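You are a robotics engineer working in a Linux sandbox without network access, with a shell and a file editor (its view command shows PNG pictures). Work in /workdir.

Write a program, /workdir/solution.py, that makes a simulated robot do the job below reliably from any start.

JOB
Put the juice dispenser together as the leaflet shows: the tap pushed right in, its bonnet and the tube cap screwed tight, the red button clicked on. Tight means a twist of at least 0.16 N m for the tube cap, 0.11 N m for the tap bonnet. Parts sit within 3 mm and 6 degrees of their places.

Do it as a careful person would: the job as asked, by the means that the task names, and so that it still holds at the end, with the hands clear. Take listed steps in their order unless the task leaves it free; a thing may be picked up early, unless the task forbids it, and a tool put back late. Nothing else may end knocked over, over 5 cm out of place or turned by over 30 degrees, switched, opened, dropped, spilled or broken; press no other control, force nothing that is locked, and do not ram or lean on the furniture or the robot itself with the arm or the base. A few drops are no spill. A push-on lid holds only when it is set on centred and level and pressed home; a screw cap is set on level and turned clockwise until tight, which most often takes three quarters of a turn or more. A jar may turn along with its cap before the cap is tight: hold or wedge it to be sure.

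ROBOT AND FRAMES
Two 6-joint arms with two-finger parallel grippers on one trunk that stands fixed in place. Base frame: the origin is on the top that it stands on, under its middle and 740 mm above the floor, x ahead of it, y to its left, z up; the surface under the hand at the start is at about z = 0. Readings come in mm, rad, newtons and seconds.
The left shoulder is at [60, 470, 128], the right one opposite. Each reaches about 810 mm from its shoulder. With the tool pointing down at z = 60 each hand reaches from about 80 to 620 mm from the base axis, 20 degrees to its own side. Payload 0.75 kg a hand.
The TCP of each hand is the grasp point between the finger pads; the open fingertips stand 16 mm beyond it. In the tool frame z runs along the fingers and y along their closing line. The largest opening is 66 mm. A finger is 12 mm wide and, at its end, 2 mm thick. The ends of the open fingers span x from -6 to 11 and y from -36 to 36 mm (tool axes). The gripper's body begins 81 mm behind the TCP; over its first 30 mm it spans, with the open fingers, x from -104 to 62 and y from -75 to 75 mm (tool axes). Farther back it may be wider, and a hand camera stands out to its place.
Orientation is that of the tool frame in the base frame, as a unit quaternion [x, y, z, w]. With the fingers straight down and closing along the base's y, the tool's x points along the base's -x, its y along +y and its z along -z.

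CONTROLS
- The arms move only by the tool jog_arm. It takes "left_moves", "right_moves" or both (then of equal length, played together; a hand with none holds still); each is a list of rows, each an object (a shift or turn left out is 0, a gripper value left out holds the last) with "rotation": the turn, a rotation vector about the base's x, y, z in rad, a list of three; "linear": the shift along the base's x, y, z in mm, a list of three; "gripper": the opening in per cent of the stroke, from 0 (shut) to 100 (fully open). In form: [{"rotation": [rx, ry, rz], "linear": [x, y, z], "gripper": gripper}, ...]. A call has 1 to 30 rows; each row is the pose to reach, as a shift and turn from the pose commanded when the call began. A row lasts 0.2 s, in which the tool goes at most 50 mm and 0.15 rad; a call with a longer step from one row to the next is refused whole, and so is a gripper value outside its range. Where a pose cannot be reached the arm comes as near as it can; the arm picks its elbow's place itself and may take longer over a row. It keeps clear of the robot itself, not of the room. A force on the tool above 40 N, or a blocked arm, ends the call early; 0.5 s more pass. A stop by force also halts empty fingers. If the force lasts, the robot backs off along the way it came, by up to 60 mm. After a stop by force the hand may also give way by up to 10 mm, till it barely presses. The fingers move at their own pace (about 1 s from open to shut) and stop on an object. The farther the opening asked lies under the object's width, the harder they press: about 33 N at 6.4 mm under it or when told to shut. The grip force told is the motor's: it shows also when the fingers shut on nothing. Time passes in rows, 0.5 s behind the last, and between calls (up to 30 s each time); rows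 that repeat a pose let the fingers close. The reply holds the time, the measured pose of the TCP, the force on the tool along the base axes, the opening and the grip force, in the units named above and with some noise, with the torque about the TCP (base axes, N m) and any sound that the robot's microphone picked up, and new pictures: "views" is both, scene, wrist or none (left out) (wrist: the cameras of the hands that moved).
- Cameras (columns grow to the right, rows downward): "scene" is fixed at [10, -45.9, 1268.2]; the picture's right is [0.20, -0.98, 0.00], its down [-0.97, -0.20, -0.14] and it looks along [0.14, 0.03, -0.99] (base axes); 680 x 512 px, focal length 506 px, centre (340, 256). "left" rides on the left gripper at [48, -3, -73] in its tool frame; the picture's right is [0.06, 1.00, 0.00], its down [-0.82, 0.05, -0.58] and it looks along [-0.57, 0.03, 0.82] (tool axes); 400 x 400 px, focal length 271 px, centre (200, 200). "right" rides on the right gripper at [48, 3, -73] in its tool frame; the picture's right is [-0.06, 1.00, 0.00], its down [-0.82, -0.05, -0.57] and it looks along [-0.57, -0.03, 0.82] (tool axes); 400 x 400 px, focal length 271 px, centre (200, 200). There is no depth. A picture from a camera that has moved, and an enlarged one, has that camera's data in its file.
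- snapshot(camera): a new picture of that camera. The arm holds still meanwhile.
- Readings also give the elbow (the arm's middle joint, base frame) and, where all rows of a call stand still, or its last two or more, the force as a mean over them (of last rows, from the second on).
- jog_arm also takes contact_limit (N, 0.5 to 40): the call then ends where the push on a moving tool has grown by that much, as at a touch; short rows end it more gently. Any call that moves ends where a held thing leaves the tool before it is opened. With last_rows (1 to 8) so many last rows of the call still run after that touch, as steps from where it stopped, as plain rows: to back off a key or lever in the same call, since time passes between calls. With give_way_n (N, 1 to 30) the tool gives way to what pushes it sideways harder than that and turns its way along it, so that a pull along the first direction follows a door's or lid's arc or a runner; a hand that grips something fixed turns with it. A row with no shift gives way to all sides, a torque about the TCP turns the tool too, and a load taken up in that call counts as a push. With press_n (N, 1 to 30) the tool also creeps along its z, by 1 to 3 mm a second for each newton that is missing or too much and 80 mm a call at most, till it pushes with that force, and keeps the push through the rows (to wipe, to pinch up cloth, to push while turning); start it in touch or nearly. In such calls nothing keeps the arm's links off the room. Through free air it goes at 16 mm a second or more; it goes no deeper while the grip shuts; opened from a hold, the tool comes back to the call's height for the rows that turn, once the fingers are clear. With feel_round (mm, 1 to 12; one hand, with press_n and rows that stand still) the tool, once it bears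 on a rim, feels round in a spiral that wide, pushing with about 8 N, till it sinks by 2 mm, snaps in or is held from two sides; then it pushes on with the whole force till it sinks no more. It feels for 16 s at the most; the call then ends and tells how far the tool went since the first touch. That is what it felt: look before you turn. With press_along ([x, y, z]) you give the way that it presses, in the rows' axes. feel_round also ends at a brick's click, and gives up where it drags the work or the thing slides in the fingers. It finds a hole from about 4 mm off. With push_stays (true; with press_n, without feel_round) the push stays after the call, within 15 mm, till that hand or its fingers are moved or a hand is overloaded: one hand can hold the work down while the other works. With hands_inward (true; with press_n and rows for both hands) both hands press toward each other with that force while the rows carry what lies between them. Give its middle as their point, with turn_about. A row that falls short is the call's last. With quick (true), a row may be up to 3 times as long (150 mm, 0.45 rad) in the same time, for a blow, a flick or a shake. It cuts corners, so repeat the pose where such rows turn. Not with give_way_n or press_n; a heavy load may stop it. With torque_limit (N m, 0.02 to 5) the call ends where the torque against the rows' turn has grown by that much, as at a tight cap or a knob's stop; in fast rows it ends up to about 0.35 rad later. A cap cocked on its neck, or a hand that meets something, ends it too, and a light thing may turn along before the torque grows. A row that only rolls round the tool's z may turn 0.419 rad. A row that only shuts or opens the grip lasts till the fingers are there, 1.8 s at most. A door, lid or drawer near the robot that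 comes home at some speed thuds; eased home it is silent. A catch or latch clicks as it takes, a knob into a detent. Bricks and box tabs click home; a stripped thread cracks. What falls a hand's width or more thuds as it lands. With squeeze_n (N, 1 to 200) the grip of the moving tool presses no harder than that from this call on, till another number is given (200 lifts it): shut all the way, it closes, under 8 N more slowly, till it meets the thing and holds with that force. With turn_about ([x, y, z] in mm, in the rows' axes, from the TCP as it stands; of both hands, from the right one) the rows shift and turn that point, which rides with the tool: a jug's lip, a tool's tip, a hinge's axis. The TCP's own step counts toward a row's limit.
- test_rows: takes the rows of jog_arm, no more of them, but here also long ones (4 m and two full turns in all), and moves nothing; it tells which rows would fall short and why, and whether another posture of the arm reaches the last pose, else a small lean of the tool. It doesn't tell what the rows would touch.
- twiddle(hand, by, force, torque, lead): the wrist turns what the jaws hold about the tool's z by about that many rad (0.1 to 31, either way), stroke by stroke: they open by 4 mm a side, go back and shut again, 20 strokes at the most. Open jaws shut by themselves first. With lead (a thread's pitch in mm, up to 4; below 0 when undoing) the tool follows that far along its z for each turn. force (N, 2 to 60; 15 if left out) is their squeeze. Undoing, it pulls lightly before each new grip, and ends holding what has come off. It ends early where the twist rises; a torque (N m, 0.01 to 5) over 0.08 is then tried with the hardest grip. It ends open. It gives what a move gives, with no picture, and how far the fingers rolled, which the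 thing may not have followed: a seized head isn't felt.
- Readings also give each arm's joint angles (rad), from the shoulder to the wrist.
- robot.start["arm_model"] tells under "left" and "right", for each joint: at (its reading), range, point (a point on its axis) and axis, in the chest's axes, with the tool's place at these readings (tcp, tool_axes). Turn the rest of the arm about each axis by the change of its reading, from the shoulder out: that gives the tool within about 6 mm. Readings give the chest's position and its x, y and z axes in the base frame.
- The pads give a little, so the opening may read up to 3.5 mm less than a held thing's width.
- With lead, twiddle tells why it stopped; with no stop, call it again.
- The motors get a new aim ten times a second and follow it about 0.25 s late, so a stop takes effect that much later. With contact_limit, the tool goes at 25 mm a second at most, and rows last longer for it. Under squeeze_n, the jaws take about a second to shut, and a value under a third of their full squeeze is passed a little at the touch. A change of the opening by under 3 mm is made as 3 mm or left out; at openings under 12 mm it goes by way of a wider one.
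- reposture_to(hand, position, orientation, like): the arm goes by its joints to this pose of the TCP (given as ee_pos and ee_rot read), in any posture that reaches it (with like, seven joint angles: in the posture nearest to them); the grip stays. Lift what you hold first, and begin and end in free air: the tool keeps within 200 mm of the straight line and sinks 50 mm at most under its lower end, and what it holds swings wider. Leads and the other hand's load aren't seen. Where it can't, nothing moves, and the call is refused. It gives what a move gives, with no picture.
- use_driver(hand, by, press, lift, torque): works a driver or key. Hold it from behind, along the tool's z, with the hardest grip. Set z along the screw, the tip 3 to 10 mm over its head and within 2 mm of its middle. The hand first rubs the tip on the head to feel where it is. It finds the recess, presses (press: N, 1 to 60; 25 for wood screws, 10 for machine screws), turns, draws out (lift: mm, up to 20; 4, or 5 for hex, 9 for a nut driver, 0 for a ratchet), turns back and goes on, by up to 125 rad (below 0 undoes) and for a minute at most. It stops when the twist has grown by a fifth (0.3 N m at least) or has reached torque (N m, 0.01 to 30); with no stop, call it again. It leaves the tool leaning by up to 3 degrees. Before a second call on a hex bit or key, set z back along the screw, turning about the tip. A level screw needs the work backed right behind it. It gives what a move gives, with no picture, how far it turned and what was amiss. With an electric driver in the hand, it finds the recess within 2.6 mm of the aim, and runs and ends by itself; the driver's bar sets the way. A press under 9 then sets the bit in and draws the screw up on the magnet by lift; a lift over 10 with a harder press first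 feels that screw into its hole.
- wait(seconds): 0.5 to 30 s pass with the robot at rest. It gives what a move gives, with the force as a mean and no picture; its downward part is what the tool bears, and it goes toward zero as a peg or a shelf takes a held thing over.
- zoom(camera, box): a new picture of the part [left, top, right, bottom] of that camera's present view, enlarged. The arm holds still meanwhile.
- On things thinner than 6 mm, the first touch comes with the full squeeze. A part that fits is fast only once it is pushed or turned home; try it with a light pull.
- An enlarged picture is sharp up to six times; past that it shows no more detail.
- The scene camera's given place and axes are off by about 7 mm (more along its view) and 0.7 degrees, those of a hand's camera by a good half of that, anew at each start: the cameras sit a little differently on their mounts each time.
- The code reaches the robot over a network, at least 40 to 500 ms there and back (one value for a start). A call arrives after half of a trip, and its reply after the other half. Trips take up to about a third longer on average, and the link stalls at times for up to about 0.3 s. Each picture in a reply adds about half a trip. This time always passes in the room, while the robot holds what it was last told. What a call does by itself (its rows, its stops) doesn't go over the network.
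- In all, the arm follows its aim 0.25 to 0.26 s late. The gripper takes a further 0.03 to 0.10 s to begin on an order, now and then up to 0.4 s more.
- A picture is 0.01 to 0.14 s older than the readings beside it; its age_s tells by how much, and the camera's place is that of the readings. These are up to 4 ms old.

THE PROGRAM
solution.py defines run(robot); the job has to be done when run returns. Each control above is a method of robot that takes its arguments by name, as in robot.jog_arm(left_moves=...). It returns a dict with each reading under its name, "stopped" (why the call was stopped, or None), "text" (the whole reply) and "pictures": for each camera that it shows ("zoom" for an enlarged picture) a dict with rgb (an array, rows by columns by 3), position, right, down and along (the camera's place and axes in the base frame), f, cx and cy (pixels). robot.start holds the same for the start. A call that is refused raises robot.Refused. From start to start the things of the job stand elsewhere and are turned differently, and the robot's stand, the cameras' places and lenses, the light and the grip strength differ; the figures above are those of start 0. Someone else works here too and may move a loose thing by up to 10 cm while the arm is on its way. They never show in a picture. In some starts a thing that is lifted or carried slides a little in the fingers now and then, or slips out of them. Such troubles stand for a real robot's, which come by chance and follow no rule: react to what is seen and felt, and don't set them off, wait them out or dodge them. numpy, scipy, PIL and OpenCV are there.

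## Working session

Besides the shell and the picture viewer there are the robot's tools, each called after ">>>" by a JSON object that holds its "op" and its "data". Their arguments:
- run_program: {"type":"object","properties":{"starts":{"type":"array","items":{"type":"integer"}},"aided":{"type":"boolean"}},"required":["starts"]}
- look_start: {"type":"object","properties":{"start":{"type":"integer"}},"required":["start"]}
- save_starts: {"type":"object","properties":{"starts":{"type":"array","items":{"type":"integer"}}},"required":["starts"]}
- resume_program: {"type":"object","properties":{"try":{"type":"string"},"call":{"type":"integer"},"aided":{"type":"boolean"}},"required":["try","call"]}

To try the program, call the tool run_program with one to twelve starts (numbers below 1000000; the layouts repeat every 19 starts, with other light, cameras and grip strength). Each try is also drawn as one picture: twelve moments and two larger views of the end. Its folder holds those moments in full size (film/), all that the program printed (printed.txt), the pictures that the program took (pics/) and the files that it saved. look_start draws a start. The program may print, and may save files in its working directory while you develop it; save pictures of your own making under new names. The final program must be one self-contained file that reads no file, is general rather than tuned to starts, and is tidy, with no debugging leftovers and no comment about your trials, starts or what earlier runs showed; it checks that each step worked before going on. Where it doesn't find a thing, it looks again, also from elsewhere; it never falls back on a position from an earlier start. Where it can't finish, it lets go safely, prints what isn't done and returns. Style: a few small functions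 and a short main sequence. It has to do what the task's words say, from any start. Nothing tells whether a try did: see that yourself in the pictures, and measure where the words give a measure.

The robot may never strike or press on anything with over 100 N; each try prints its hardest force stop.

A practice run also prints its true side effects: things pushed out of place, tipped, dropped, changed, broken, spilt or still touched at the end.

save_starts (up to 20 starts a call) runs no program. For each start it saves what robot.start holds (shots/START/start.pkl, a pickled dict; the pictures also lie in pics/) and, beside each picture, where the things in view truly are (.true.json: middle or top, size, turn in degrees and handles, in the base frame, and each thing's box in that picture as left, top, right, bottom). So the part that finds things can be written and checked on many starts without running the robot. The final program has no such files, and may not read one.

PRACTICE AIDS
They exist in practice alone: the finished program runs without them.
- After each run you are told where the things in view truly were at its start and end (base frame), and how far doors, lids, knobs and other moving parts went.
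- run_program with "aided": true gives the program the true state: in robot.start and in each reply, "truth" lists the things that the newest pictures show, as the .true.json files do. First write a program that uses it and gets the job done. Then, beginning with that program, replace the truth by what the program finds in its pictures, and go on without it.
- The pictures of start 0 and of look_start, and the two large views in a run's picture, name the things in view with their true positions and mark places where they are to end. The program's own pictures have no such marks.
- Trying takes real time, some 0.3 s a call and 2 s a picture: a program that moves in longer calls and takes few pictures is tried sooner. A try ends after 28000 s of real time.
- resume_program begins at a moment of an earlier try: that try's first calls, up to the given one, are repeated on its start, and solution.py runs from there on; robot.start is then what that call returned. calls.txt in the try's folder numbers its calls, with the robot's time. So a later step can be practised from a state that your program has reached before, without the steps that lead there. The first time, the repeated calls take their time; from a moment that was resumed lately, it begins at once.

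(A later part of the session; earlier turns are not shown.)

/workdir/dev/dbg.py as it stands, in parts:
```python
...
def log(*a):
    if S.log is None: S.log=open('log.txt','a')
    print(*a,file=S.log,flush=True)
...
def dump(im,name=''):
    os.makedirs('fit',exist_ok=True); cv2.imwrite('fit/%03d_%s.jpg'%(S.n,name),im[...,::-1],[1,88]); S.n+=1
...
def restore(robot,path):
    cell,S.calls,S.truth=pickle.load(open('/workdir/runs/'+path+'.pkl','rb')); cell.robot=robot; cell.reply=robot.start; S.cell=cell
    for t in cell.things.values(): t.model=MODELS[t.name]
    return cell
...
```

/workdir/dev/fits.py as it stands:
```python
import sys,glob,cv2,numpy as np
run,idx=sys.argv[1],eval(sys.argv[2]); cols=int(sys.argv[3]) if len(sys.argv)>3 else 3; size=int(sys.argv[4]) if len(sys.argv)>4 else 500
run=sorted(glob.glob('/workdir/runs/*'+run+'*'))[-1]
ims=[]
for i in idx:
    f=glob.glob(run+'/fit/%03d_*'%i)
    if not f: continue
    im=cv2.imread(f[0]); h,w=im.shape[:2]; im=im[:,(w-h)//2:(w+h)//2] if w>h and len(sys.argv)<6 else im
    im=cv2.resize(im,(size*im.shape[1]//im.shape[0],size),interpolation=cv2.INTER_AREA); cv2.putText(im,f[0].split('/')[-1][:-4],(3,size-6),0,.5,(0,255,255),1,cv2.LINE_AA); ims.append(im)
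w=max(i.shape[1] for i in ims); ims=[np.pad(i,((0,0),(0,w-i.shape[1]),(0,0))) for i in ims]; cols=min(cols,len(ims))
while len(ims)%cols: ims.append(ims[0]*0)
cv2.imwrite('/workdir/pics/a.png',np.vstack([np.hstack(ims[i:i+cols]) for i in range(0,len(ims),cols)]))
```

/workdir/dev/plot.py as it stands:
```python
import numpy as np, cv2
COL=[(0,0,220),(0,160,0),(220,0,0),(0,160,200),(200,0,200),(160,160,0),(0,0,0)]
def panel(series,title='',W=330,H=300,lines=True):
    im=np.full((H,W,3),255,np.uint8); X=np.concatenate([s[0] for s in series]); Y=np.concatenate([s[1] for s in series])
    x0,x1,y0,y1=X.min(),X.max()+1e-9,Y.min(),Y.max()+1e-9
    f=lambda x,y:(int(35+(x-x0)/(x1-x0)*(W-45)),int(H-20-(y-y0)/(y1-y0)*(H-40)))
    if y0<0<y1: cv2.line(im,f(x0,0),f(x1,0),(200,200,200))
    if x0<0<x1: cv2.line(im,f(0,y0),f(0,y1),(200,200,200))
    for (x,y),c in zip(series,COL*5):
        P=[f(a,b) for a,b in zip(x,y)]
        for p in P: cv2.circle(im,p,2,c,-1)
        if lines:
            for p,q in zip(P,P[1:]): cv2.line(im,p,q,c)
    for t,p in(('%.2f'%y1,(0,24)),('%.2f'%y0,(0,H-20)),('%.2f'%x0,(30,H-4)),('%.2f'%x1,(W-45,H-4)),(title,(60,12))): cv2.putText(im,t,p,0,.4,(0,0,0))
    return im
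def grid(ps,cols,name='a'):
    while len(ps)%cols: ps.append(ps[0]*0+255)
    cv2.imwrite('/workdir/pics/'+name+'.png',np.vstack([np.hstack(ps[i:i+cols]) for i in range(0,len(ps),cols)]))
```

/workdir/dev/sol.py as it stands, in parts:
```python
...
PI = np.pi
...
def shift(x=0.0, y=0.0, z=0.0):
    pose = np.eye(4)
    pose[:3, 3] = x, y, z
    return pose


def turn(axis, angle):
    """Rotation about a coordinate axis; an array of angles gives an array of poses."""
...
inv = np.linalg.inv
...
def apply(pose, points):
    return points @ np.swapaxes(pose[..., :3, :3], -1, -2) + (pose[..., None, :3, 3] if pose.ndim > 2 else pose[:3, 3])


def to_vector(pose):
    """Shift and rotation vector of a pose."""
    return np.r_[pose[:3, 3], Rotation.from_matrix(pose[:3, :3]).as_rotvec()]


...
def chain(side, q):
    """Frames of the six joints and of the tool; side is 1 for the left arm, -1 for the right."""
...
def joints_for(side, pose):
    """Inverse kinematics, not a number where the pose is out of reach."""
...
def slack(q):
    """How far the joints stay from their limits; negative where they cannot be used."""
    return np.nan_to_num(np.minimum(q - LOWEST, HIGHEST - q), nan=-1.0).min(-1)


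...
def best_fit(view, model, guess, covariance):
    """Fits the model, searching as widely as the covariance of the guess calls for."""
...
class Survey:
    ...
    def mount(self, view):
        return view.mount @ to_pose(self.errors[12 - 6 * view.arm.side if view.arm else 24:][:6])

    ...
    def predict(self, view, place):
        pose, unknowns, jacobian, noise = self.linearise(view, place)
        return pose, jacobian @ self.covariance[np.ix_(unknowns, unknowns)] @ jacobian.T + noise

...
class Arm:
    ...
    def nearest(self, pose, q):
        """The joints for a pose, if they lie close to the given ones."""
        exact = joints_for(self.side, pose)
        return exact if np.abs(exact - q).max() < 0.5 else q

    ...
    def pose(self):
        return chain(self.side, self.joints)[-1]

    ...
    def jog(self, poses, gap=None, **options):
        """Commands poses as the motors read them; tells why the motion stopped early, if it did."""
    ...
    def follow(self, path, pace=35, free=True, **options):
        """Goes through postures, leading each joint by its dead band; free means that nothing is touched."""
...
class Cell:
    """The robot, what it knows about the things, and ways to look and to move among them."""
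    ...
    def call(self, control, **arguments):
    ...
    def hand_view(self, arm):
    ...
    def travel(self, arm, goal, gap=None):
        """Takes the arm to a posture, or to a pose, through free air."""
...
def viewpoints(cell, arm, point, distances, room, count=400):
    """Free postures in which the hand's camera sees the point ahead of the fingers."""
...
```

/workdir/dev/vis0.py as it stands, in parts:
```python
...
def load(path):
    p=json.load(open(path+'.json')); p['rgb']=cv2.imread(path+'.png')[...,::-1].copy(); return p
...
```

```bash
cd /workdir; cat $(ls -d runs/* | tail -1)/log.txt | cut -c1-170
```

```text
pan 3.665925139306788 [-39.   -0.   19.9 173.   -0.   49.6] 0.1416161060333252
  fit 0 left pan score 0.64 n 190 surprise 0.6 moved [ 3.1  1.5 -0.2 -0.1 -0.  -0.3] vs truth [ 7.1  1.6 -0.2 -0.1 -0.  -0.3]
  fit 1 left pan score 0.67 n 211 surprise 2.3 moved [-0.9 -0.7  1.6 -0.1  0.   0.1] vs truth [ 6.1  0.8  1.6 -0.1  0.  -0.2]
  fit 2 left pan score 0.56 n 160 surprise 1.4 moved [-1.  -1.1 -0.2 -0.8  1.   0.3] vs truth [ 4.8  0.2  1.2 -1.2  1.2 -0.5]
True
picked left at [473.1  42.9  58.2]  F [ 2.1 -0.9 -5.2] M None gap 54.9
grip [ 0.8 -0.3 -1.5 -0.4 -0.9 -0.6]
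put cost [inf]
  fit 3 left pan score 0.64 n 160 surprise 0.3 moved [-0.3  0.1  0.1 -0.  -0.3  0.2] vs truth [ 0.6  2.7 -1.1  0.8 -0.5 -0.3]
  fit 4 left stand score 0.77 n 85 surprise 1.4 moved [-1.   0.1  0.6 -0.1  0.1 -0.1] vs truth [ 1.3  2.5  0.6  0.2  0.3 -0.2]
hover left at [149.3  37.8  38.7] err [-1.7  3.1 -3.   0.4  0.1 -0.2] F [-0.4 -2.   1.9] M [0.01, -0.09, -0.04] gap 54.9
  fit 5 left pan score 0.65 n 156 surprise 1.7 moved [ 1.5 -0.8 -1.8 -0.2  0.3  0.1] vs truth [ 2.4  2.1 -1.8 -0.2  1.  -0.3]
  fit 6 left stand score 0.87 n 71 surprise 1.2 moved [-0.2  0.5  0.7 -0.1  0.1 -0.1] vs truth [ 2.   3.1  0.7  0.2  0.3 -0.2]
hover left at [152.4  32.7  36.5] err [-0.  -3.   3.2 -0.6  0.  -0.4] F [-0.3 -0.2 -3.6] M [-0.06, -0.19, 0.04] gap 54.9
  fit 7 left pan score 0.60 n 163 surprise 1.1 moved [-1.  -0.3  0.5 -0.3 -1.6  0.2] vs truth [ 1.9  1.9 -1.6  0.  -1.9 -0.4]
  fit 8 left stand score 0.82 n 99 surprise 1.3 moved [ 0.3 -0.1  0.6 -0.1  0.2 -0. ] vs truth [ 2.5  2.7  0.7  0.1  0.4 -0.2]
hover left at [152.3  32.   32.9] err [ 0.2 -1.8  0.9 -0.3 -0.  -0.1] F [-2.1  4.7  0.6] M [-0.07, -0.09, 0.09] gap 54.9
down left at [152.2  34.9  26.3] err [ 0.1  1.2 -1.7  0.2  0.  -0. ] F [ 0.3 -0.6  1. ] M [0.11, 0.15, -0.06] gap 54.9
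down-3 left at [152.   34.4  25.7] err [-0.   0.6 -2.2  0.1 -0.   0. ] F [-0.2  0.4  4. ] M [0.04, 0.15, -0.18] gap 54.8
  fit 9 left pan score 0.67 n 160 surprise 0.5 moved [-0.6  0.2 -0.4  0.2  0.7 -0.2] vs truth [ 0.7  3.  -2.3  0.3  1.2 -0.4]
  fit 10 left stand score 0.80 n 71 surprise 1.0 moved [0.  0.4 0.6 0.  0.  0.1] vs truth [ 2.3  3.2  0.7  0.3  0.2 -0.1]
in place [-1.2 -0.4 -2.4  0.1  1.  -0.3]
open left at [155.4  35.2  25.5] err [ 3.4  1.7 -2.   1.  -0.4  0.1] F [0.2 0.5 0. ] M [-0.02, 0.0, 0.07] gap 62.5
  fit 11 left stand score 0.81 n 124 surprise 1.1 moved [-0.4 -0.2  0.3 -0.1  0.2 -0.1] vs truth [ 1.9  2.7  0.5  0.2  0.4 -0.2]
  fit 12 left pan score 0.60 n 228 surprise 1.8 moved [-1.9 -0.3 -1.2 -0.2  1.6  0. ] vs truth [ 0.2  2.1 -0.1  0.   1.8 -0.1]
in place [-0.9  0.2 -1.  -0.2  1.4  0.2]
  TRUTH pan [141.0, -1.0, 14.0] yaw -103.0 tilt 0 [6.0, 22.0] in stand [   0.1 -120.2    6.     0.     0.     0. ]
CHECKPOINT pan call 76
grid 3.4500953896202278 [  27.     0.    27.9    0.  -148.    -0. ] 0.1842179298400879
  fit 13 left grid score 0.87 n 370 surprise 1.6 moved [-2.3 -0.8  0.2 -0.1  0.1  0.1] vs truth [-5.2  1.2  0.2 -0.   0.1  0.4]
  fit 14 left grid score 0.85 n 444 surprise 1.0 moved [-0.7  0.3  0.2 -0.1  0.1  0. ] vs truth [-5.4  1.5  0.2 -0.1  0.2  0.3]
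  fit 15 left grid score 0.81 n 451 surprise 0.6 moved [-0.2 -0.4 -0.3 -0.6  0.7 -0. ] vs truth [-5.4  1.1 -0.7 -0.1  2.8  0.7]
True
picked left at [179.  156.6  72.6]  F [-0.1 -0.3 -5.3] M None gap 44.9
grip [0.4 0.1 0.5 0.6 1.  0.1]
put cost [inf]
```

```bash
cd /workdir; python3 dev/fits.py 011_ "[0,2,5,6,9,11,12,14,15]" 3 520
```

```text
(no output)
```

View /workdir/pics/a.png

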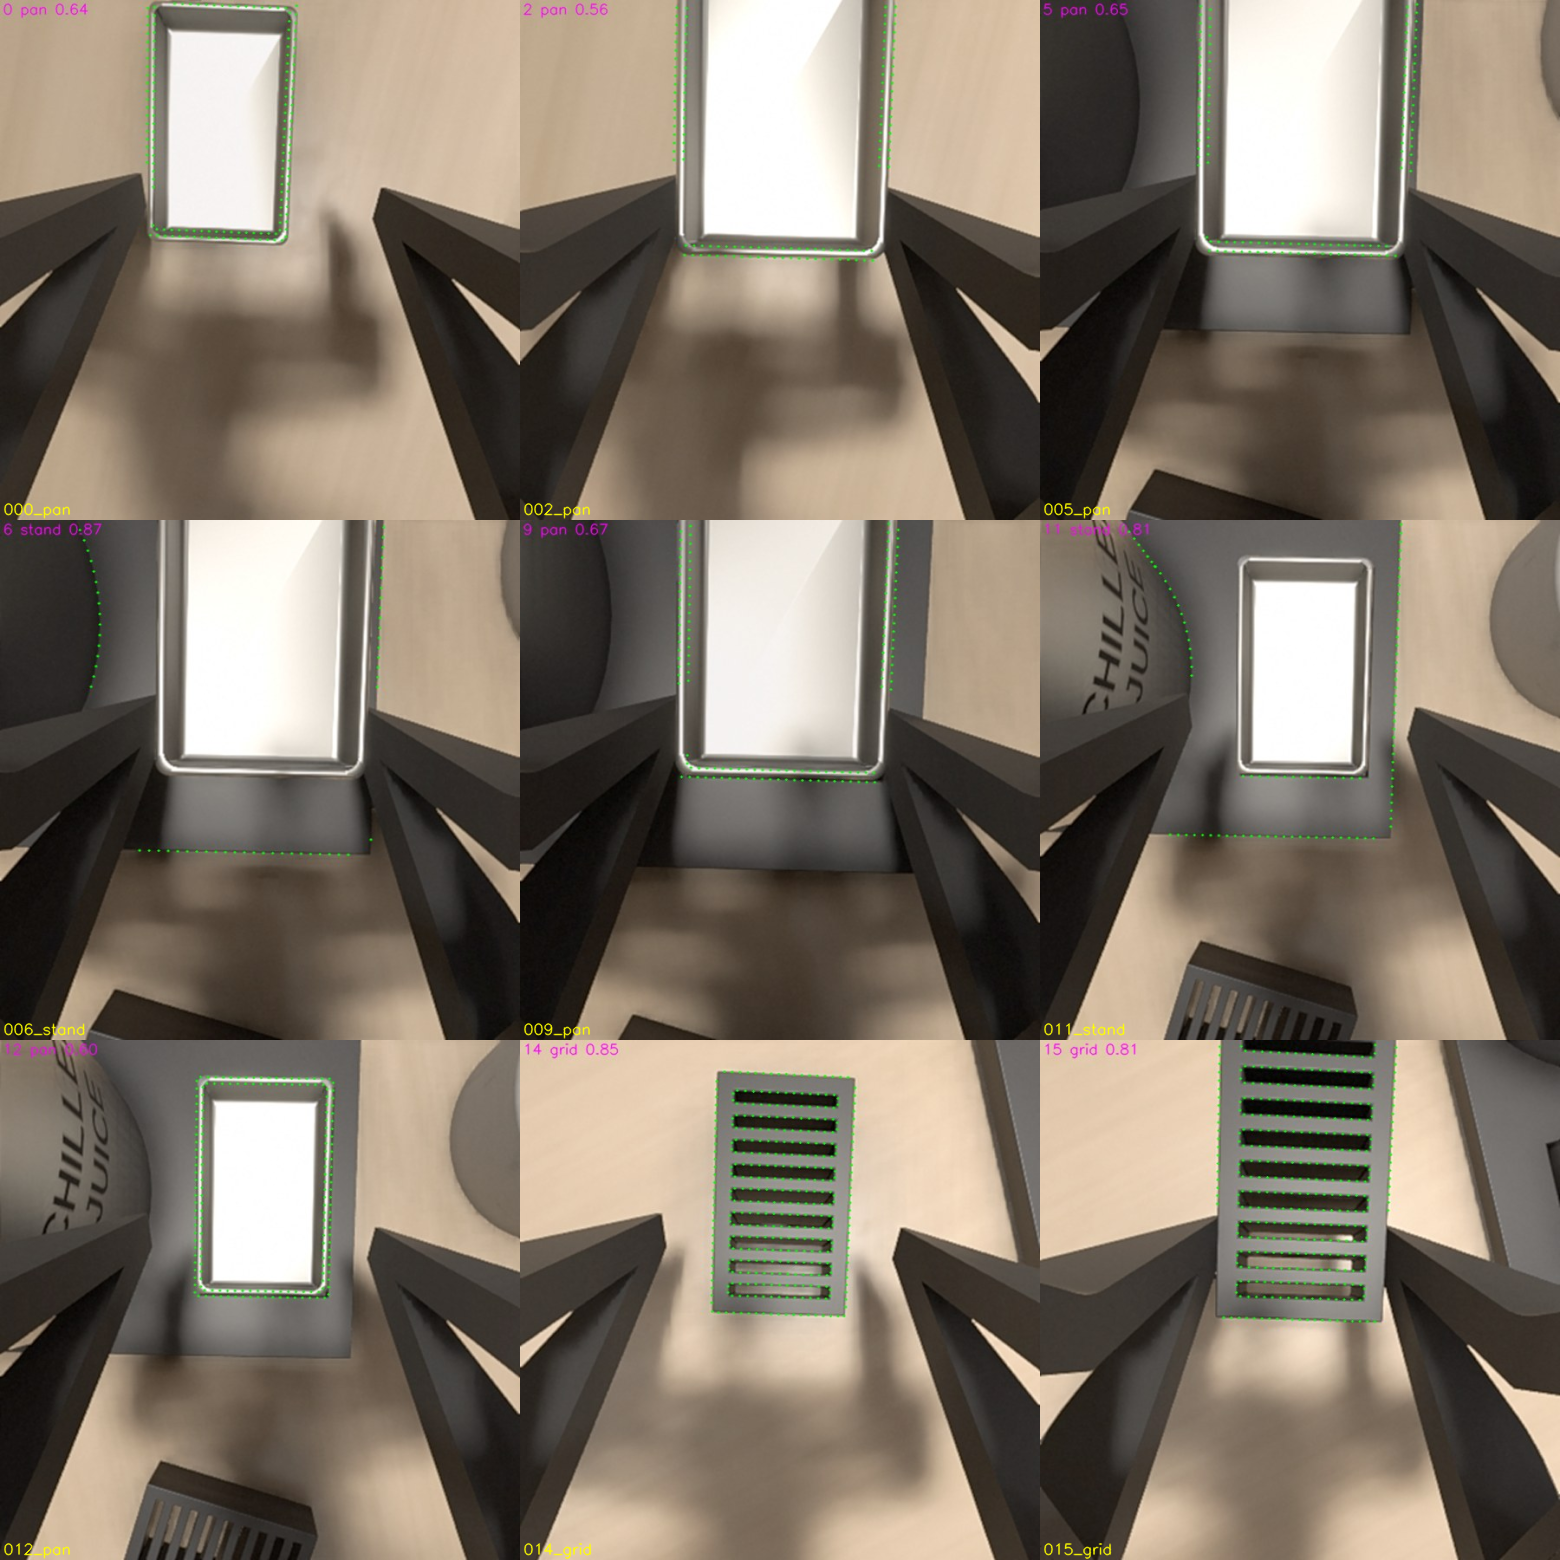

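```bash
cd /workdir; cat > solution.py <<'E'
import sys; sys.path.insert(0,'/workdir/dev')
from dbg import *
def run(robot):
    c=Cell(robot); out=[]; rng=np.random.default_rng(3)
    for arm in c.arms:
        s=arm.side
        for k,(r,z,lean) in enumerate(((250,150,0),(330,330,0),(420,170,-.5),(480,260,0),(560,200,.4))):
            M=shift(60,470*s,0)@turn(Z,-s*.35)@shift(r if s>0 else min(r,400),0,z if s>0 else z+80)@turn(Y,PI-lean*(s>0))
            q0=joints_for(s,M)
            if slack(q0)<0: continue
            arm.follow([q0]); q=q0.copy()
            for i in range(16):
                q=q0+np.radians(rng.uniform(-1,1,6)*[.8,1.6,1.6,.8,1,.8])
                arm.jog([chain(s,q)[-1]]*2); a=arm.q
                if i%4==0: c.call('wait',seconds=.5)
                out.append((s,k,q,a,arm.q,arm.force))
        arm.follow([np.array([0,-.5,1.9,0,1.5,0])])
    pickle.dump(out,open('out.pkl','wb'))
E
```

```text
(no output)
```

>>> {"op": "run_program", "data": {"starts": [16]}}

```text
start 16: the program ran to its end; ended at 261 s after 191 calls; force stops 0; side effects: none; picture: runs/012_start16/film.png
truly, at the start (base frame, mm): dispenser stand middle [215.0, -18.0, 74.0], turned -103.0 degrees; drip pan middle [481.0, 12.0, 8.0], turned -77.0 degrees; drip grid middle [195.0, 154.0, 11.0], turned 150.0 degrees; cooling block middle [174.0, 347.0, 11.0], turned -171.0 degrees; juice tank middle [375.0, 314.0, 60.0], turned -27.0 degrees; tap body middle [367.0, -488.0, 12.0], turned 29.0 degrees; valve plunger middle [135.0, -342.0, 35.0], turned -112.0 degrees; ice tube middle [467.0, -103.0, 60.0], turned -118.0 degrees; tank lid middle [360.0, -320.0, 24.0], turned -101.0 degrees; tap bonnet middle [168.0, -184.0, 8.0], turned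 80.0 degrees; tap button middle [185.0, -425.0, 8.0], turned -87.0 degrees; tube cap middle [336.0, -194.0, 8.0], turned -1.0 degrees; tap holder middle [167.0, -317.0, 14.0], turned -112.0 degrees; leaflet middle [565.0, -388.0, 133.0], turned -90.0 degrees
truly, at the end (base frame, mm): dispenser stand middle [215.0, -18.0, 74.0], turned -103.0 degrees; drip pan middle [481.0, 12.0, 8.0], turned -77.0 degrees; drip grid middle [195.0, 154.0, 11.0], turned 150.0 degrees; cooling block middle [174.0, 347.0, 11.0], turned -171.0 degrees; juice tank middle [375.0, 314.0, 60.0], turned -27.0 degrees; tap body middle [367.0, -488.0, 12.0], turned 29.0 degrees; valve plunger middle [135.0, -342.0, 35.0], turned -112.0 degrees; ice tube middle [467.0, -103.0, 60.0], turned -118.0 degrees; tank lid middle [360.0, -320.0, 24.0], turned -101.0 degrees; tap bonnet middle [168.0, -184.0, 8.0], turned 80.0 degrees; tap button middle [185.0, -425.0, 8.0], turned -87.0 degrees; tube cap middle [336.0, -194.0, 8.0], turned -1.0 degrees; leaflet middle [565.0, -388.0, 133.0], turned -90.0 degrees; tap holder middle [167.0, -317.0, 14.0], turned -112.0 degrees
```

```bash
cd /workdir; cat > dev/t7.py <<'E'
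from sol import *
import pickle,glob
from plot import *
np.set_printoptions(precision=2,suppress=True,linewidth=200)
out=pickle.load(open(sorted(glob.glob('/workdir/runs/*/out.pkl'))[-1],'rb')); ps=[]
for s in(1,-1):
  S=[[] for _ in range(6)]
  for k in range(5):
    o=[x for x in out if x[0]==s and x[1]==k]
    if not o: continue
    C=np.degrees([x[2] for x in o]); A=np.degrees([x[3] for x in o]); B=np.degrees([x[4] for x in o]); res=[]
    for j in range(6):
        best=min(((np.sqrt(np.mean((np.clip(B[:-1,j],C[1:,j]-m-b,C[1:,j]-m+b)-A[1:,j])**2)),m,b) for m in np.arange(-2,2,.03) for b in np.arange(0,1.3,.03)))
        res.append(best); S[j].append((A[1:,j]-B[:-1,j],C[1:,j]-A[1:,j]-best[1]))
    res=np.array(res); print(s,k,'q',np.radians(C[0,1:3]),'band',res[:,2],'sag',res[:,1],'rms',res[:,0],'creep',np.abs(B-A).max(0))
  ps+=[panel(S[j],f'{s} j{j+1} lag vs move',260,300,False) for j in range(6)]
grid(ps,6)
E
cd dev; python3 t7.py
```

```text
1 0 q [-0.34  2.19] band [0.24 0.39 0.42 0.09 0.21 0.18] sag [ 1.33  0.85  0.37 -1.19 -1.52  1.69] rms [0.11 0.12 0.08 0.11 0.15 0.16] creep [0.09 0.04 0.08 0.   0.06 0.09]
1 1 q [-0.06  1.27] band [0.15 0.57 0.3  0.09 0.27 0.12] sag [ 1.03 -0.68  1.66 -1.28 -1.52  0.64] rms [0.1  0.12 0.18 0.12 0.13 0.17] creep [0. 0. 0. 0. 0. 0.]
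1 2 q [0.6  0.98] band [0.15 0.96 0.24 0.15 0.21 0.09] sag [ 0.64 -0.26  0.01 -1.01 -0.68  0.07] rms [0.08 0.1  0.23 0.1  0.19 0.11] creep [0.   0.02 0.04 0.   0.02 0.  ]
1 3 q [0.5  0.76] band [0.12 0.72 0.09 0.06 0.12 0.15] sag [ 0.7  -0.89  1.21 -1.19 -1.28  0.22] rms [0.07 0.2  0.37 0.1  0.34 0.11] creep [0.04 0.11 0.1  0.14 0.07 0.02]
1 4 q [0.43 1.11] band [0.12 0.99 0.6  0.09 0.09 0.09] sag [ 0.64 -0.29 -0.17 -1.52 -0.83  1.12] rms [0.09 0.23 0.36 0.15 0.31 0.19] creep [0.03 0.01 0.   0.13 0.01 0.06]
-1 0 q [-0.38  1.93] band [0.24 0.45 0.45 0.09 0.18 0.15] sag [ 0.73  0.07  0.01 -0.68 -0.5   0.73] rms [0.15 0.1  0.11 0.09 0.14 0.22] creep [0.11 0.08 0.01 0.11 0.07 0.22]
-1 2 q [0.15 1.29] band [0.21 0.69 0.42 0.12 0.21 0.18] sag [ 0.49 -0.44 -0.02 -0.74 -0.29  0.43] rms [0.06 0.13 0.11 0.13 0.11 0.15] creep [0. 0. 0. 0. 0. 0.]
-1 3 q [0.28 0.83] band [0.09 0.57 0.33 0.09 0.15 0.12] sag [ 0.49 -0.77  0.55 -0.77 -0.59  0.1 ] rms [0.09 0.15 0.29 0.16 0.24 0.13] creep [0. 0. 0. 0. 0. 0.]
-1 4 q [0.13 1.21] band [0.12 0.66 0.39 0.09 0.18 0.15] sag [ 0.34 -0.59 -0.02 -0.71 -0.23  0.28] rms [0.1  0.08 0.2  0.15 0.21 0.18] creep [0.   0.07 0.09 0.02 0.14 0.13]
```

View /workdir/pics/a.png

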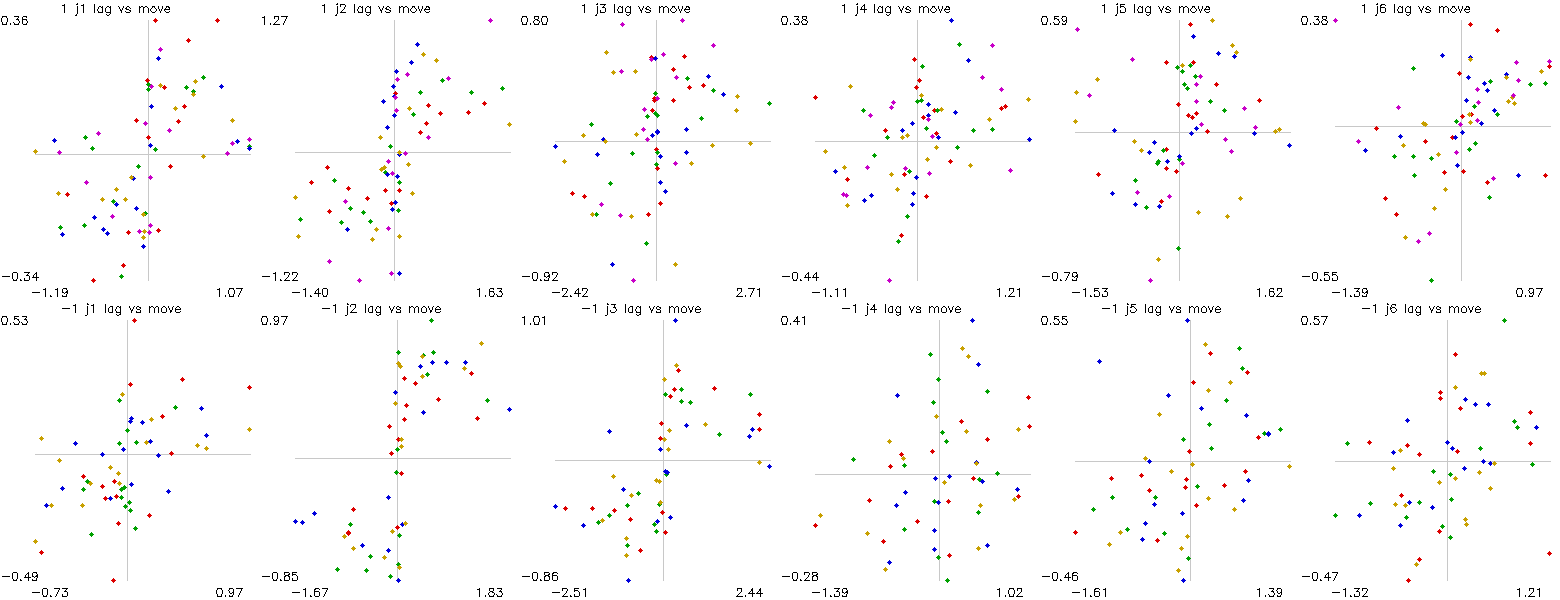

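```bash
cd /workdir/dev; cat >> t7.py <<'E'
for s,k in((1,0),(1,3),(1,4),(-1,3)):
    o=[x for x in out if x[0]==s and x[1]==k]; print(s,k)
    for a,b in zip(o,o[1:13]):
        C=chain(s,b[2])[-1]; R=chain(s,b[3])[-1]
        print('  move',np.degrees(b[3]-a[4]),'lag',np.degrees(b[2]-b[3]),'cart',R[:3,3]-C[:3,3],np.degrees(to_vector(R@inv(C))[3:]),b[5])
E
python3 t7.py | tail -52
```

```text
1 0
  move [ 0.01 -0.38 -0.09 -0.17  0.16 -0.39] lag [ 1.37  0.41  0.57 -1.49 -0.95  1.64] cart [-0.36  1.1   4.66] [-1.35  0.44  0.12] [ 3.9 -1.5 -0.7]
  move [-0.12  0.48 -0.05  0.94  0.25 -0.03] lag [ 1.42  1.3   0.64 -1.08 -1.42  1.88] cart [-1.24  3.03  8.91] [-1.19 -0.18 -0.19] [-0.1  0.2  0. ]
  move [ 0.39 -0.13 -1.72  0.06 -0.02 -0.19] lag [ 1.46  0.49  0.01 -1.12 -1.37  1.53] cart [-3.7   4.24  2.1 ] [-0.69  1.15  0.16] [ 0.3  0.2 -2.8]
  move [ 0.08  0.01  0.78 -0.14 -0.2   0.1 ] lag [ 1.69  1.41  0.73 -1.29 -1.71  2.05] cart [-1.76  3.91  9.91] [-1.31 -0.02 -0.06] [ 1.1 -0.8  2.1]
  move [-0.26 -0.65  0.41 -0.02  0.13  0.11] lag [ 1.03  0.5   0.84 -1.02 -1.43  1.73] cart [-0.72  1.33  6.47] [-0.88  0.36 -0.48] [ 3.5 -1.6  0.3]
  move [-0.21  1.26  0.4  -1.11  1.16  0.29] lag [ 1.12  1.32  0.64 -1.05 -1.35  1.49] cart [-1.48  1.79  8.91] [-1.2  -0.23 -0.08] [ 0.3 -0.8  1.5]
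  move [ 0.32  0.45 -0.19  0.9   0.19 -0.83] lag [ 1.42  1.12 -0.11 -1.09 -1.44  1.43] cart [-4.75  4.23  4.48] [-0.89  0.75  0.26] [-4.3  1.2 -2.6]
  move [ 0.17 -0.95  0.09 -0.76 -0.19  0.01] lag [ 1.51  0.71 -0.04 -1.31 -1.61  1.73] cart [-5.04  4.01  2.89] [-0.88  1.32  0.12] [ 1.2 -0.2 -0.9]
  move [-0.   -0.04  0.04  0.35 -0.05  0.02] lag [ 1.53  0.36  0.19 -1.25 -1.73  1.53] cart [-4.12  3.93  2.58] [-0.75  1.51  0.31] [ 1.9 -1.3 -1.7]
  move [-0.57  0.65 -0.12  0.01  0.4  -0.1 ] lag [ 0.99  1.22  0.92 -1.   -1.52  1.65] cart [-0.76  1.12  9.93] [-1.18 -0.27 -0.39] [ 0.7 -0.3  0.8]
  move [ 0.43 -0.91  0.67  0.18 -0.26  0.97] lag [ 1.64  0.28  0.93 -1.09 -1.89  1.9 ] cart [-0.85  3.67  6.  ] [-0.81  0.98  0.  ] [ 3.8 -0.3  2. ]
  move [ 0.24  1.04 -2.   -0.34 -1.19 -0.71] lag [ 1.3   1.23  0.02 -1.15 -1.75  1.38] cart [-5.49  4.04  5.54] [-0.86  0.83  0.2 ] [-4.4  0.7 -0.9]
1 3
  move [ 0.48 -0.15  0.47  0.04  0.48  0.49] lag [ 0.86 -1.04  0.4  -1.04 -0.69  0.4 ] cart [ 1.93  3.3  -6.6 ] [-0.48  1.58  0.13] [-0.5  0.2 -3.4]
  move [-0.23 -0.25 -2.19  0.57 -0.56  0.09] lag [ 0.58 -1.63  1.08 -1.27 -1.38  0.23] cart [ 1.17  0.37 -8.4 ] [-0.45  2.21 -0.13] [ 1.6 -0.1 -2.5]
  move [ 0.29  0.07 -1.03 -1.    0.89 -0.25] lag [ 0.82 -1.69  1.67 -1.22 -1.63  0.12] cart [ 2.15  2.32 -6.06] [-0.49  1.95  0.25] [-2.   1.4 -3.9]
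  move [-0.48  0.59  0.83  0.77 -1.2   0.56] lag [ 0.58 -0.01  1.07 -1.12 -1.    0.32] cart [-1.06  1.7   5.26] [-1.01  0.29 -0.13] [-4.2  1.4 -0.6]
  move [-0.17  0.08 -0.47 -0.79  1.46 -0.42] lag [ 0.64 -0.89  1.25 -1.27 -1.27  0.23] cart [ 0.2   1.22 -1.27] [-0.82  1.24 -0.04] [-6.6  1.7 -5.4]
  move [ 0.5  -1.4   1.35  0.2  -1.5   0.1 ] lag [ 0.9  -1.32  1.18 -1.21 -1.07  0.46] cart [ 2.64  2.82 -5.25] [-0.63  1.51  0.01] [ 3.7 -0.9 -0.3]
  move [-0.33  0.26 -1.19  0.1   0.7  -0.64] lag [ 0.6  -1.28  1.8  -1.25 -1.73  0.15] cart [ 0.43  0.92 -1.95] [-0.68  1.53 -0.02] [-5.8  1.3 -4.4]
  move [-0.05 -0.19  1.92 -0.16  0.84  0.58] lag [ 0.48 -1.06  1.5  -1.18 -0.86  0.3 ] cart [ 2.06 -0.63 -1.32] [-0.92  0.76 -0.22] [ 7.6 -3.4  3.3]
  move [-0.04  0.19 -1.75 -0.72  0.28  0.09] lag [ 0.49 -1.01  1.25 -1.02 -1.71  0.26] cart [-1.08  1.22 -2.31] [-0.4   1.69 -0.13] [-0.9  0.7 -1.4]
  move [-0.04 -0.19  2.23  1.19 -1.53 -0.62] lag [ 0.54 -0.75  1.19 -1.06 -1.22 -0.18] cart [ 0.    1.1  -0.28] [-0.68  1.07  0.35] [ 8.1 -0.6  5.5]
  move [ 0.58  0.21 -1.22 -0.29  1.41 -0.18] lag [ 0.69 -0.47  1.21 -1.29 -1.28 -0.  ] cart [-0.62  1.91  2.09] [-0.95  0.93  0.25] [-2.2  0.8 -0.1]
  move [ 0.13  1.63 -0.49 -0.22 -0.3   0.52] lag [ 0.88 -0.62  1.67 -1.34 -1.96  0.31] cart [-1.17  3.73  3.14] [-0.88  1.29  0.14] [-2.   0.9 -1.2]
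1 4
  move [-0.03  1.35 -0.55 -0.8  -1.49 -0.05] lag [ 0.72  0.98 -1.09 -1.69 -0.29  1.03] cart [-4.54  3.33  2.13] [-1.09  0.81 -0.24] [-3.7  0.9  0.5]
  move [ 0.13  0.16 -0.22  0.15  1.11 -0.69] lag [ 0.92 -0.3  -0.16 -1.5  -0.81  1.19] cart [-1.24  4.75 -4.94] [-0.58  1.55 -0.21] [-3.6  0.9 -1.4]
  move [-0.09 -0.69  0.45 -0.13 -0.69  0.62] lag [ 0.43 -0.76 -0.31 -1.61 -0.45  1.28] cart [ -1.76  -0.46 -10.04] [-0.54  1.8  -0.79] [10.3 -4.3  2.6]
  move [ 0.02 -0.03  0.02  0.81  0.25 -0.35] lag [ 0.45 -0.49  0.11 -1.22 -0.67  0.74] cart [-1.02  0.76 -4.83] [-0.54  1.29 -0.27] [ 5.1 -2.8  0.6]
  move [ 0.02  0.02 -1.31 -0.29  0.95  0.56] lag [ 0.58  0.23 -0.58 -1.42 -0.7   1.23] cart [-3.72  2.38 -2.43] [-0.54  1.3  -0.62] [-6.2  2.1 -3.5]
  move [-0.52  0.05 -0.85 -0.3  -1.31 -1.39] lag [ 0.7   0.41 -0.66 -1.96 -0.64  1.5 ] cart [-4.06  1.97 -1.19] [-0.97  1.27 -0.77] [-4.   1.1 -0.9]
  move [ 0.89 -0.09  0.49  0.11  0.25  0.18] lag [ 0.67 -0.38  0.25 -1.45 -0.58  1.2 ] cart [ 0.07  1.91 -2.81] [-0.67  0.99 -0.5 ] [ 4.  -1.6  0.5]
  move [-0.94  0.76 -0.29  0.12  0.33  0.97] lag [ 0.65  0.42  0.04 -1.62 -0.79  1.35] cart [-2.38  1.95  3.41] [-0.94  0.66 -0.66] [-4.   1.9 -1.3]
  move [ 0.84 -0.08  0.18 -0.26  0.76 -0.01] lag [ 0.64 -1.02  0.4  -1.4  -0.93  1.13] cart [ 0.1   1.73 -8.5 ] [-0.38  1.78 -0.46] [ 5.  -1.6 -1.8]
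  move [ 0.01  0.18  1.36 -0.51 -0.15 -0.47] lag [ 0.43  0.46  0.46 -1.44 -1.17  0.71] cart [-2.75  0.43  6.01] [-1.04  0.64 -0.23] [ 0.7 -1.5  2.9]
  move [-0.37  0.04 -0.31  1.   -0.61  0.6 ] lag [ 0.47  0.11 -0.09 -1.61 -1.15  1.35] cart [-4.07  0.79 -0.94] [-0.68  1.42 -0.81] [-2.2  1.9 -1.6]
  move [ 0.03 -0.04 -0.13 -0.76  0.05  0.17] lag [ 0.82 -1.45  0.37 -1.69 -1.    1.14] cart [  0.5    2.49 -13.01] [-0.48  2.38 -0.27] [ 2.7 -0.7 -2. ]
-1 3
  move [-0.41 -1.35  0.16  0.42 -0.03  0.48] lag [ 0.53 -1.15  0.14 -0.74 -0.04  0.33] cart [ 4.63  0.13 -7.34] [0.26 1.2  0.15] [6.1 1.8 2.2]
  move [ 0.32  1.1   2.44 -0.47 -1.26  0.2 ] lag [ 0.35 -0.1   0.51 -0.56 -0.2   0.07] cart [ 0.52 -0.55  1.71] [ 0.56 -0.02 -0.04] [1.7 1.2 3.9]
  move [ 0.62  0.08  0.03  0.48  1.1  -1.03] lag [ 0.56 -1.23  0.47 -0.79 -0.48 -0.11] cart [ 3.52 -0.29 -6.37] [ 0.23  1.41 -0.35] [ 1.   1.1 -1.7]
  move [-0.64 -0.04 -2.51 -0.48 -0.63  0.21] lag [ 0.29 -0.31  0.22 -0.85 -0.83  0.35] cart [-1.64  0.04 -1.19] [0.41 1.12 0.44] [-8.1 -2.3 -5.2]
  move [ 0.03 -0.15  1.98  0.37  0.79  0.42] lag [ 0.63 -1.41  0.73 -0.36 -0.41  0.1 ] cart [ 5.32 -1.6  -6.46] [-0.07  1.14 -0.38] [11.1  3.4  6. ]
  move [-0.04 -1.67 -1.86  0.54 -0.5  -0.46] lag [ 0.51 -1.21  0.08 -0.96 -0.76  0.27] cart [ 2.23  0.16 -8.11] [0.14 2.05 0.23] [ 0.   0.  -3.1]
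  move [ 0.12  0.57  0.09 -0.56 -0.11  0.33] lag [ 0.62 -0.1   0.47 -1.   -0.79  0.33] cart [-1.38 -1.8   1.47] [0.68 0.7  0.18] [-5.3 -2.1 -2.3]
  move [ 0.24  0.02 -0.08 -0.38  0.82 -0.17] lag [ 0.49 -1.62  0.63 -0.82 -0.67 -0.08] cart [ 4.52  0.74 -8.3 ] [ 0.11  1.8  -0.18] [ 0.9  0.2 -4. ]
  move [ 0.18 -0.15  0.27  0.44  0.74  0.51] lag [ 0.54 -1.04  1.56 -0.48 -0.74  0.1 ] cart [ 3.59 -1.11  0.05] [ 0.32  0.36 -0.22] [6.9 2.5 5. ]
  move [ 0.02  0.43 -1.25 -0.05 -0.09 -0.45] lag [ 0.62 -0.45  0.76 -0.92 -1.05 -0.06] cart [-0.61 -1.85  0.39] [ 0.5   0.97 -0.24] [-8.1 -2.8 -6.7]
  move [-0.14 -0.57  2.05 -0.04 -0.31 -0.64] lag [ 0.32 -1.37  0.77 -0.78 -0.33  0.14] cart [ 4.46  1.87 -5.88] [0.33 1.12 0.18] [9.9 4.1 6.9]
  move [-0.52  0.8  -0.16  0.12 -0.66  0.  ] lag [ 0.36 -0.1   0.11 -0.78 -0.89  0.18] cart [-2.44 -1.01 -0.1 ] [0.36 1.06 0.17] [-7.  -2.3 -5.9]
```

```bash
cd /workdir; cat > solution.py <<'E'
import sys; sys.path.insert(0,'/workdir/dev')
from dbg import *
def run(robot):
    c=Cell(robot); arm=c.left; s=1; out={}
    M=shift(400,150,240)@turn(Z,-.6)@turn(Y,PI); q0=joints_for(s,M); arm.follow([q0])
    for j,st in((5,.08),(0,.04),(1,.05),(2,.06),(4,.08)):
        q0=q0+np.eye(6)[j]*np.radians(2); arm.jog([chain(s,q0)[-1]]*2); a=arm.q; o=[]
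        for i in range(20):
            q0=q0+np.eye(6)[j]*np.radians(st); arm.jog([chain(s,q0)[-1]]); o.append(np.degrees(arm.q-a))
        out[j]=(st,np.array(o))
    pickle.dump(out,open('out.pkl','wb'))
E
```

```text
(no output)
```

>>> {"op": "run_program", "data": {"starts": [16]}}

```text
start 16: the program ran to its end; ended at 118 s after 106 calls; force stops 0; side effects: none; picture: runs/013_start16/film.png
truly, at the start (base frame, mm): dispenser stand middle [215.0, -18.0, 74.0], turned -103.0 degrees; drip pan middle [481.0, 12.0, 8.0], turned -77.0 degrees; drip grid middle [195.0, 154.0, 11.0], turned 150.0 degrees; cooling block middle [174.0, 347.0, 11.0], turned -171.0 degrees; juice tank middle [375.0, 314.0, 60.0], turned -27.0 degrees; tap body middle [367.0, -488.0, 12.0], turned 29.0 degrees; valve plunger middle [135.0, -342.0, 35.0], turned -112.0 degrees; ice tube middle [467.0, -103.0, 60.0], turned -118.0 degrees; tank lid middle [360.0, -320.0, 24.0], turned -101.0 degrees; tap bonnet middle [168.0, -184.0, 8.0], turned 80.0 degrees; tap button middle [185.0, -425.0, 8.0], turned -87.0 degrees; tube cap middle [336.0, -194.0, 8.0], turned -1.0 degrees; tap holder middle [167.0, -317.0, 14.0], turned -112.0 degrees; leaflet middle [565.0, -388.0, 133.0], turned -90.0 degrees
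truly, at the end (base frame, mm): dispenser stand middle [215.0, -18.0, 74.0], turned -103.0 degrees; drip pan middle [481.0, 12.0, 8.0], turned -77.0 degrees; drip grid middle [195.0, 154.0, 11.0], turned 150.0 degrees; cooling block middle [174.0, 347.0, 11.0], turned -171.0 degrees; juice tank middle [375.0, 314.0, 60.0], turned -27.0 degrees; tap body middle [367.0, -488.0, 12.0], turned 29.0 degrees; valve plunger middle [135.0, -342.0, 35.0], turned -112.0 degrees; ice tube middle [467.0, -103.0, 60.0], turned -118.0 degrees; tank lid middle [360.0, -320.0, 24.0], turned -101.0 degrees; tap bonnet middle [168.0, -184.0, 8.0], turned 80.0 degrees; tap button middle [185.0, -425.0, 8.0], turned -87.0 degrees; tube cap middle [336.0, -194.0, 8.0], turned -1.0 degrees; tap holder middle [167.0, -317.0, 14.0], turned -112.0 degrees; leaflet middle [565.0, -388.0, 133.0], turned -90.0 degrees
```

```bash
cd /workdir/dev; python3 - <<'E'
import pickle,glob
from plot import *
out=pickle.load(open(sorted(glob.glob('/workdir/runs/*/out.pkl'))[-1],'rb')); ps=[]
for j,(st,o) in out.items():
    x=np.arange(1,21)*st; ps.append(panel([(x,o[:,k]) for k in range(6)]+[(x,x)],f'j{j+1}',500,380))
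grid(ps,3)
E
```

```text
(no output)
```

View /workdir/pics/a.png

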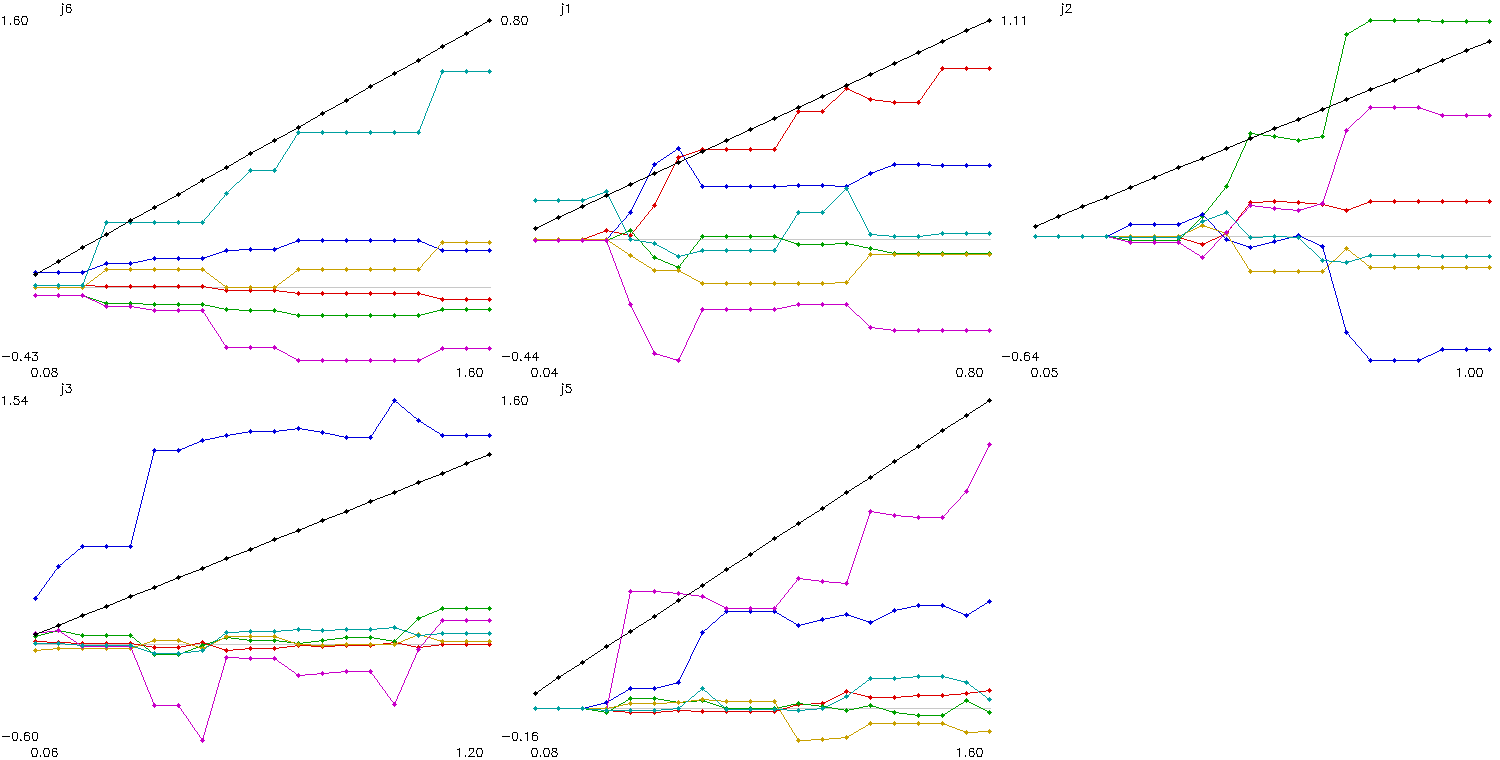

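```bash
cd /workdir; cat > solution.py <<'E'
import sys; sys.path.insert(0,'/workdir/dev')
from dbg import *
def run(robot):
    c=restore(robot,'010_start16/cal'); T=c.things; arm=c.left; s=1; out={}; st_=T['stand']
    Q=viewpoints(c,arm,apply(st_.pose,np.array([0,0,130.])),(190,220),30,3000); q0=Q[Q[:,2].argsort()[len(Q)//3]]; log(q0*57.3)
    c.travel(arm,q0); q0=arm.nearest(arm.command,arm.q)
    for j,st in((1,.08),(2,.1)):
        q0=q0+np.eye(6)[j]*np.radians(2); arm.jog([chain(s,q0)[-1]]*2); o=[]
        for i in range(16):
            q0=q0+np.eye(6)[j]*np.radians(st); arm.jog([chain(s,q0)[-1]]*2); v=c.hand_view(arm)
            g,cov=c.survey.predict(v,st_.place); f=best_fit(v,st_.model,g,cov*9)
            tool=st_.pose@inv(f.pose)@inv(c.survey.mount(v))
            o.append(np.degrees(np.r_[arm.joints,joints_for(s,tool),q0,np.delete(c.reply['left_joint angles'],2)]))
        out[j]=(st,np.array(o))
    pickle.dump(out,open('out.pkl','wb'))
E
```

```text
(no output)
```

>>> {"op": "resume_program", "data": {"try": "runs/010_start16", "call": 29}}

```text
start 16: the program crashed; ended at 93 s after 4 calls; force stops 0; side effects: none; picture: runs/014_start16/film.png
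truly, at the start (base frame, mm): dispenser stand middle [215.0, -18.0, 74.0], turned -103.0 degrees; drip pan middle [481.0, 12.0, 8.0], turned -77.0 degrees; drip grid middle [195.0, 154.0, 11.0], turned 150.0 degrees; cooling block middle [174.0, 347.0, 11.0], turned -171.0 degrees; juice tank middle [375.0, 314.0, 60.0], turned -27.0 degrees; tap body middle [367.0, -488.0, 12.0], turned 29.0 degrees; valve plunger middle [135.0, -342.0, 35.0], turned -112.0 degrees; ice tube middle [467.0, -103.0, 60.0], turned -118.0 degrees; tank lid middle [360.0, -320.0, 24.0], turned -101.0 degrees; tap bonnet middle [168.0, -184.0, 8.0], turned 80.0 degrees; tap button middle [185.0, -425.0, 8.0], turned -87.0 degrees; tube cap middle [336.0, -194.0, 8.0], turned -1.0 degrees; tap holder middle [167.0, -317.0, 14.0], turned -112.0 degrees; leaflet middle [565.0, -388.0, 133.0], turned -90.0 degrees
truly, at the end (base frame, mm): dispenser stand middle [215.0, -18.0, 74.0], turned -103.0 degrees; drip pan middle [481.0, 12.0, 8.0], turned -77.0 degrees; drip grid middle [195.0, 154.0, 11.0], turned 150.0 degrees; cooling block middle [174.0, 347.0, 11.0], turned -171.0 degrees; juice tank middle [375.0, 314.0, 60.0], turned -27.0 degrees; tap body middle [367.0, -488.0, 12.0], turned 29.0 degrees; valve plunger middle [135.0, -342.0, 35.0], turned -112.0 degrees; ice tube middle [467.0, -103.0, 60.0], turned -118.0 degrees; tank lid middle [360.0, -320.0, 24.0], turned -101.0 degrees; tap bonnet middle [168.0, -184.0, 8.0], turned 80.0 degrees; tap button middle [185.0, -425.0, 8.0], turned -87.0 degrees; tube cap middle [336.0, -194.0, 8.0], turned -1.0 degrees; tap holder middle [167.0, -317.0, 14.0], turned -112.0 degrees; leaflet middle [565.0, -388.0, 133.0], turned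 -90.0 degrees
Traceback (most recent call last):
  File "solution.py", line 13, in run
    o.append(np.degrees(np.r_[arm.joints,joints_for(s,tool),q0,np.delete(c.reply['left_joint angles'],2)]))
                                                                         ~~~~~~~^^^^^^^^^^^^^^^^^^^^^
KeyError: 'left_joint angles'
```

```bash
cd /workdir/dev; python3 - <<'E'
import pickle,glob
from plot import *
out=pickle.load(open(sorted(glob.glob('/workdir/runs/*/out.pkl'))[-1],'rb')); ps=[]
for j,(st,o) in out.items():
    o=o-o[:3].mean(0); x=np.arange(len(o))
    for k in (0,1,2,4): ps.append(panel([(x,o[:,k]),(x,o[:,6+k]),(x,o[:,12+k]),(x,o[:,18+k])],f'test j{j+1}: j{k+1} read red, seen green',390,340))
grid(ps,4)
E
```

```text
Traceback (most recent call last):
  File "<stdin>", line 6, in <module>
IndexError: index 6 is out of bounds for axis 1 with size 6
```

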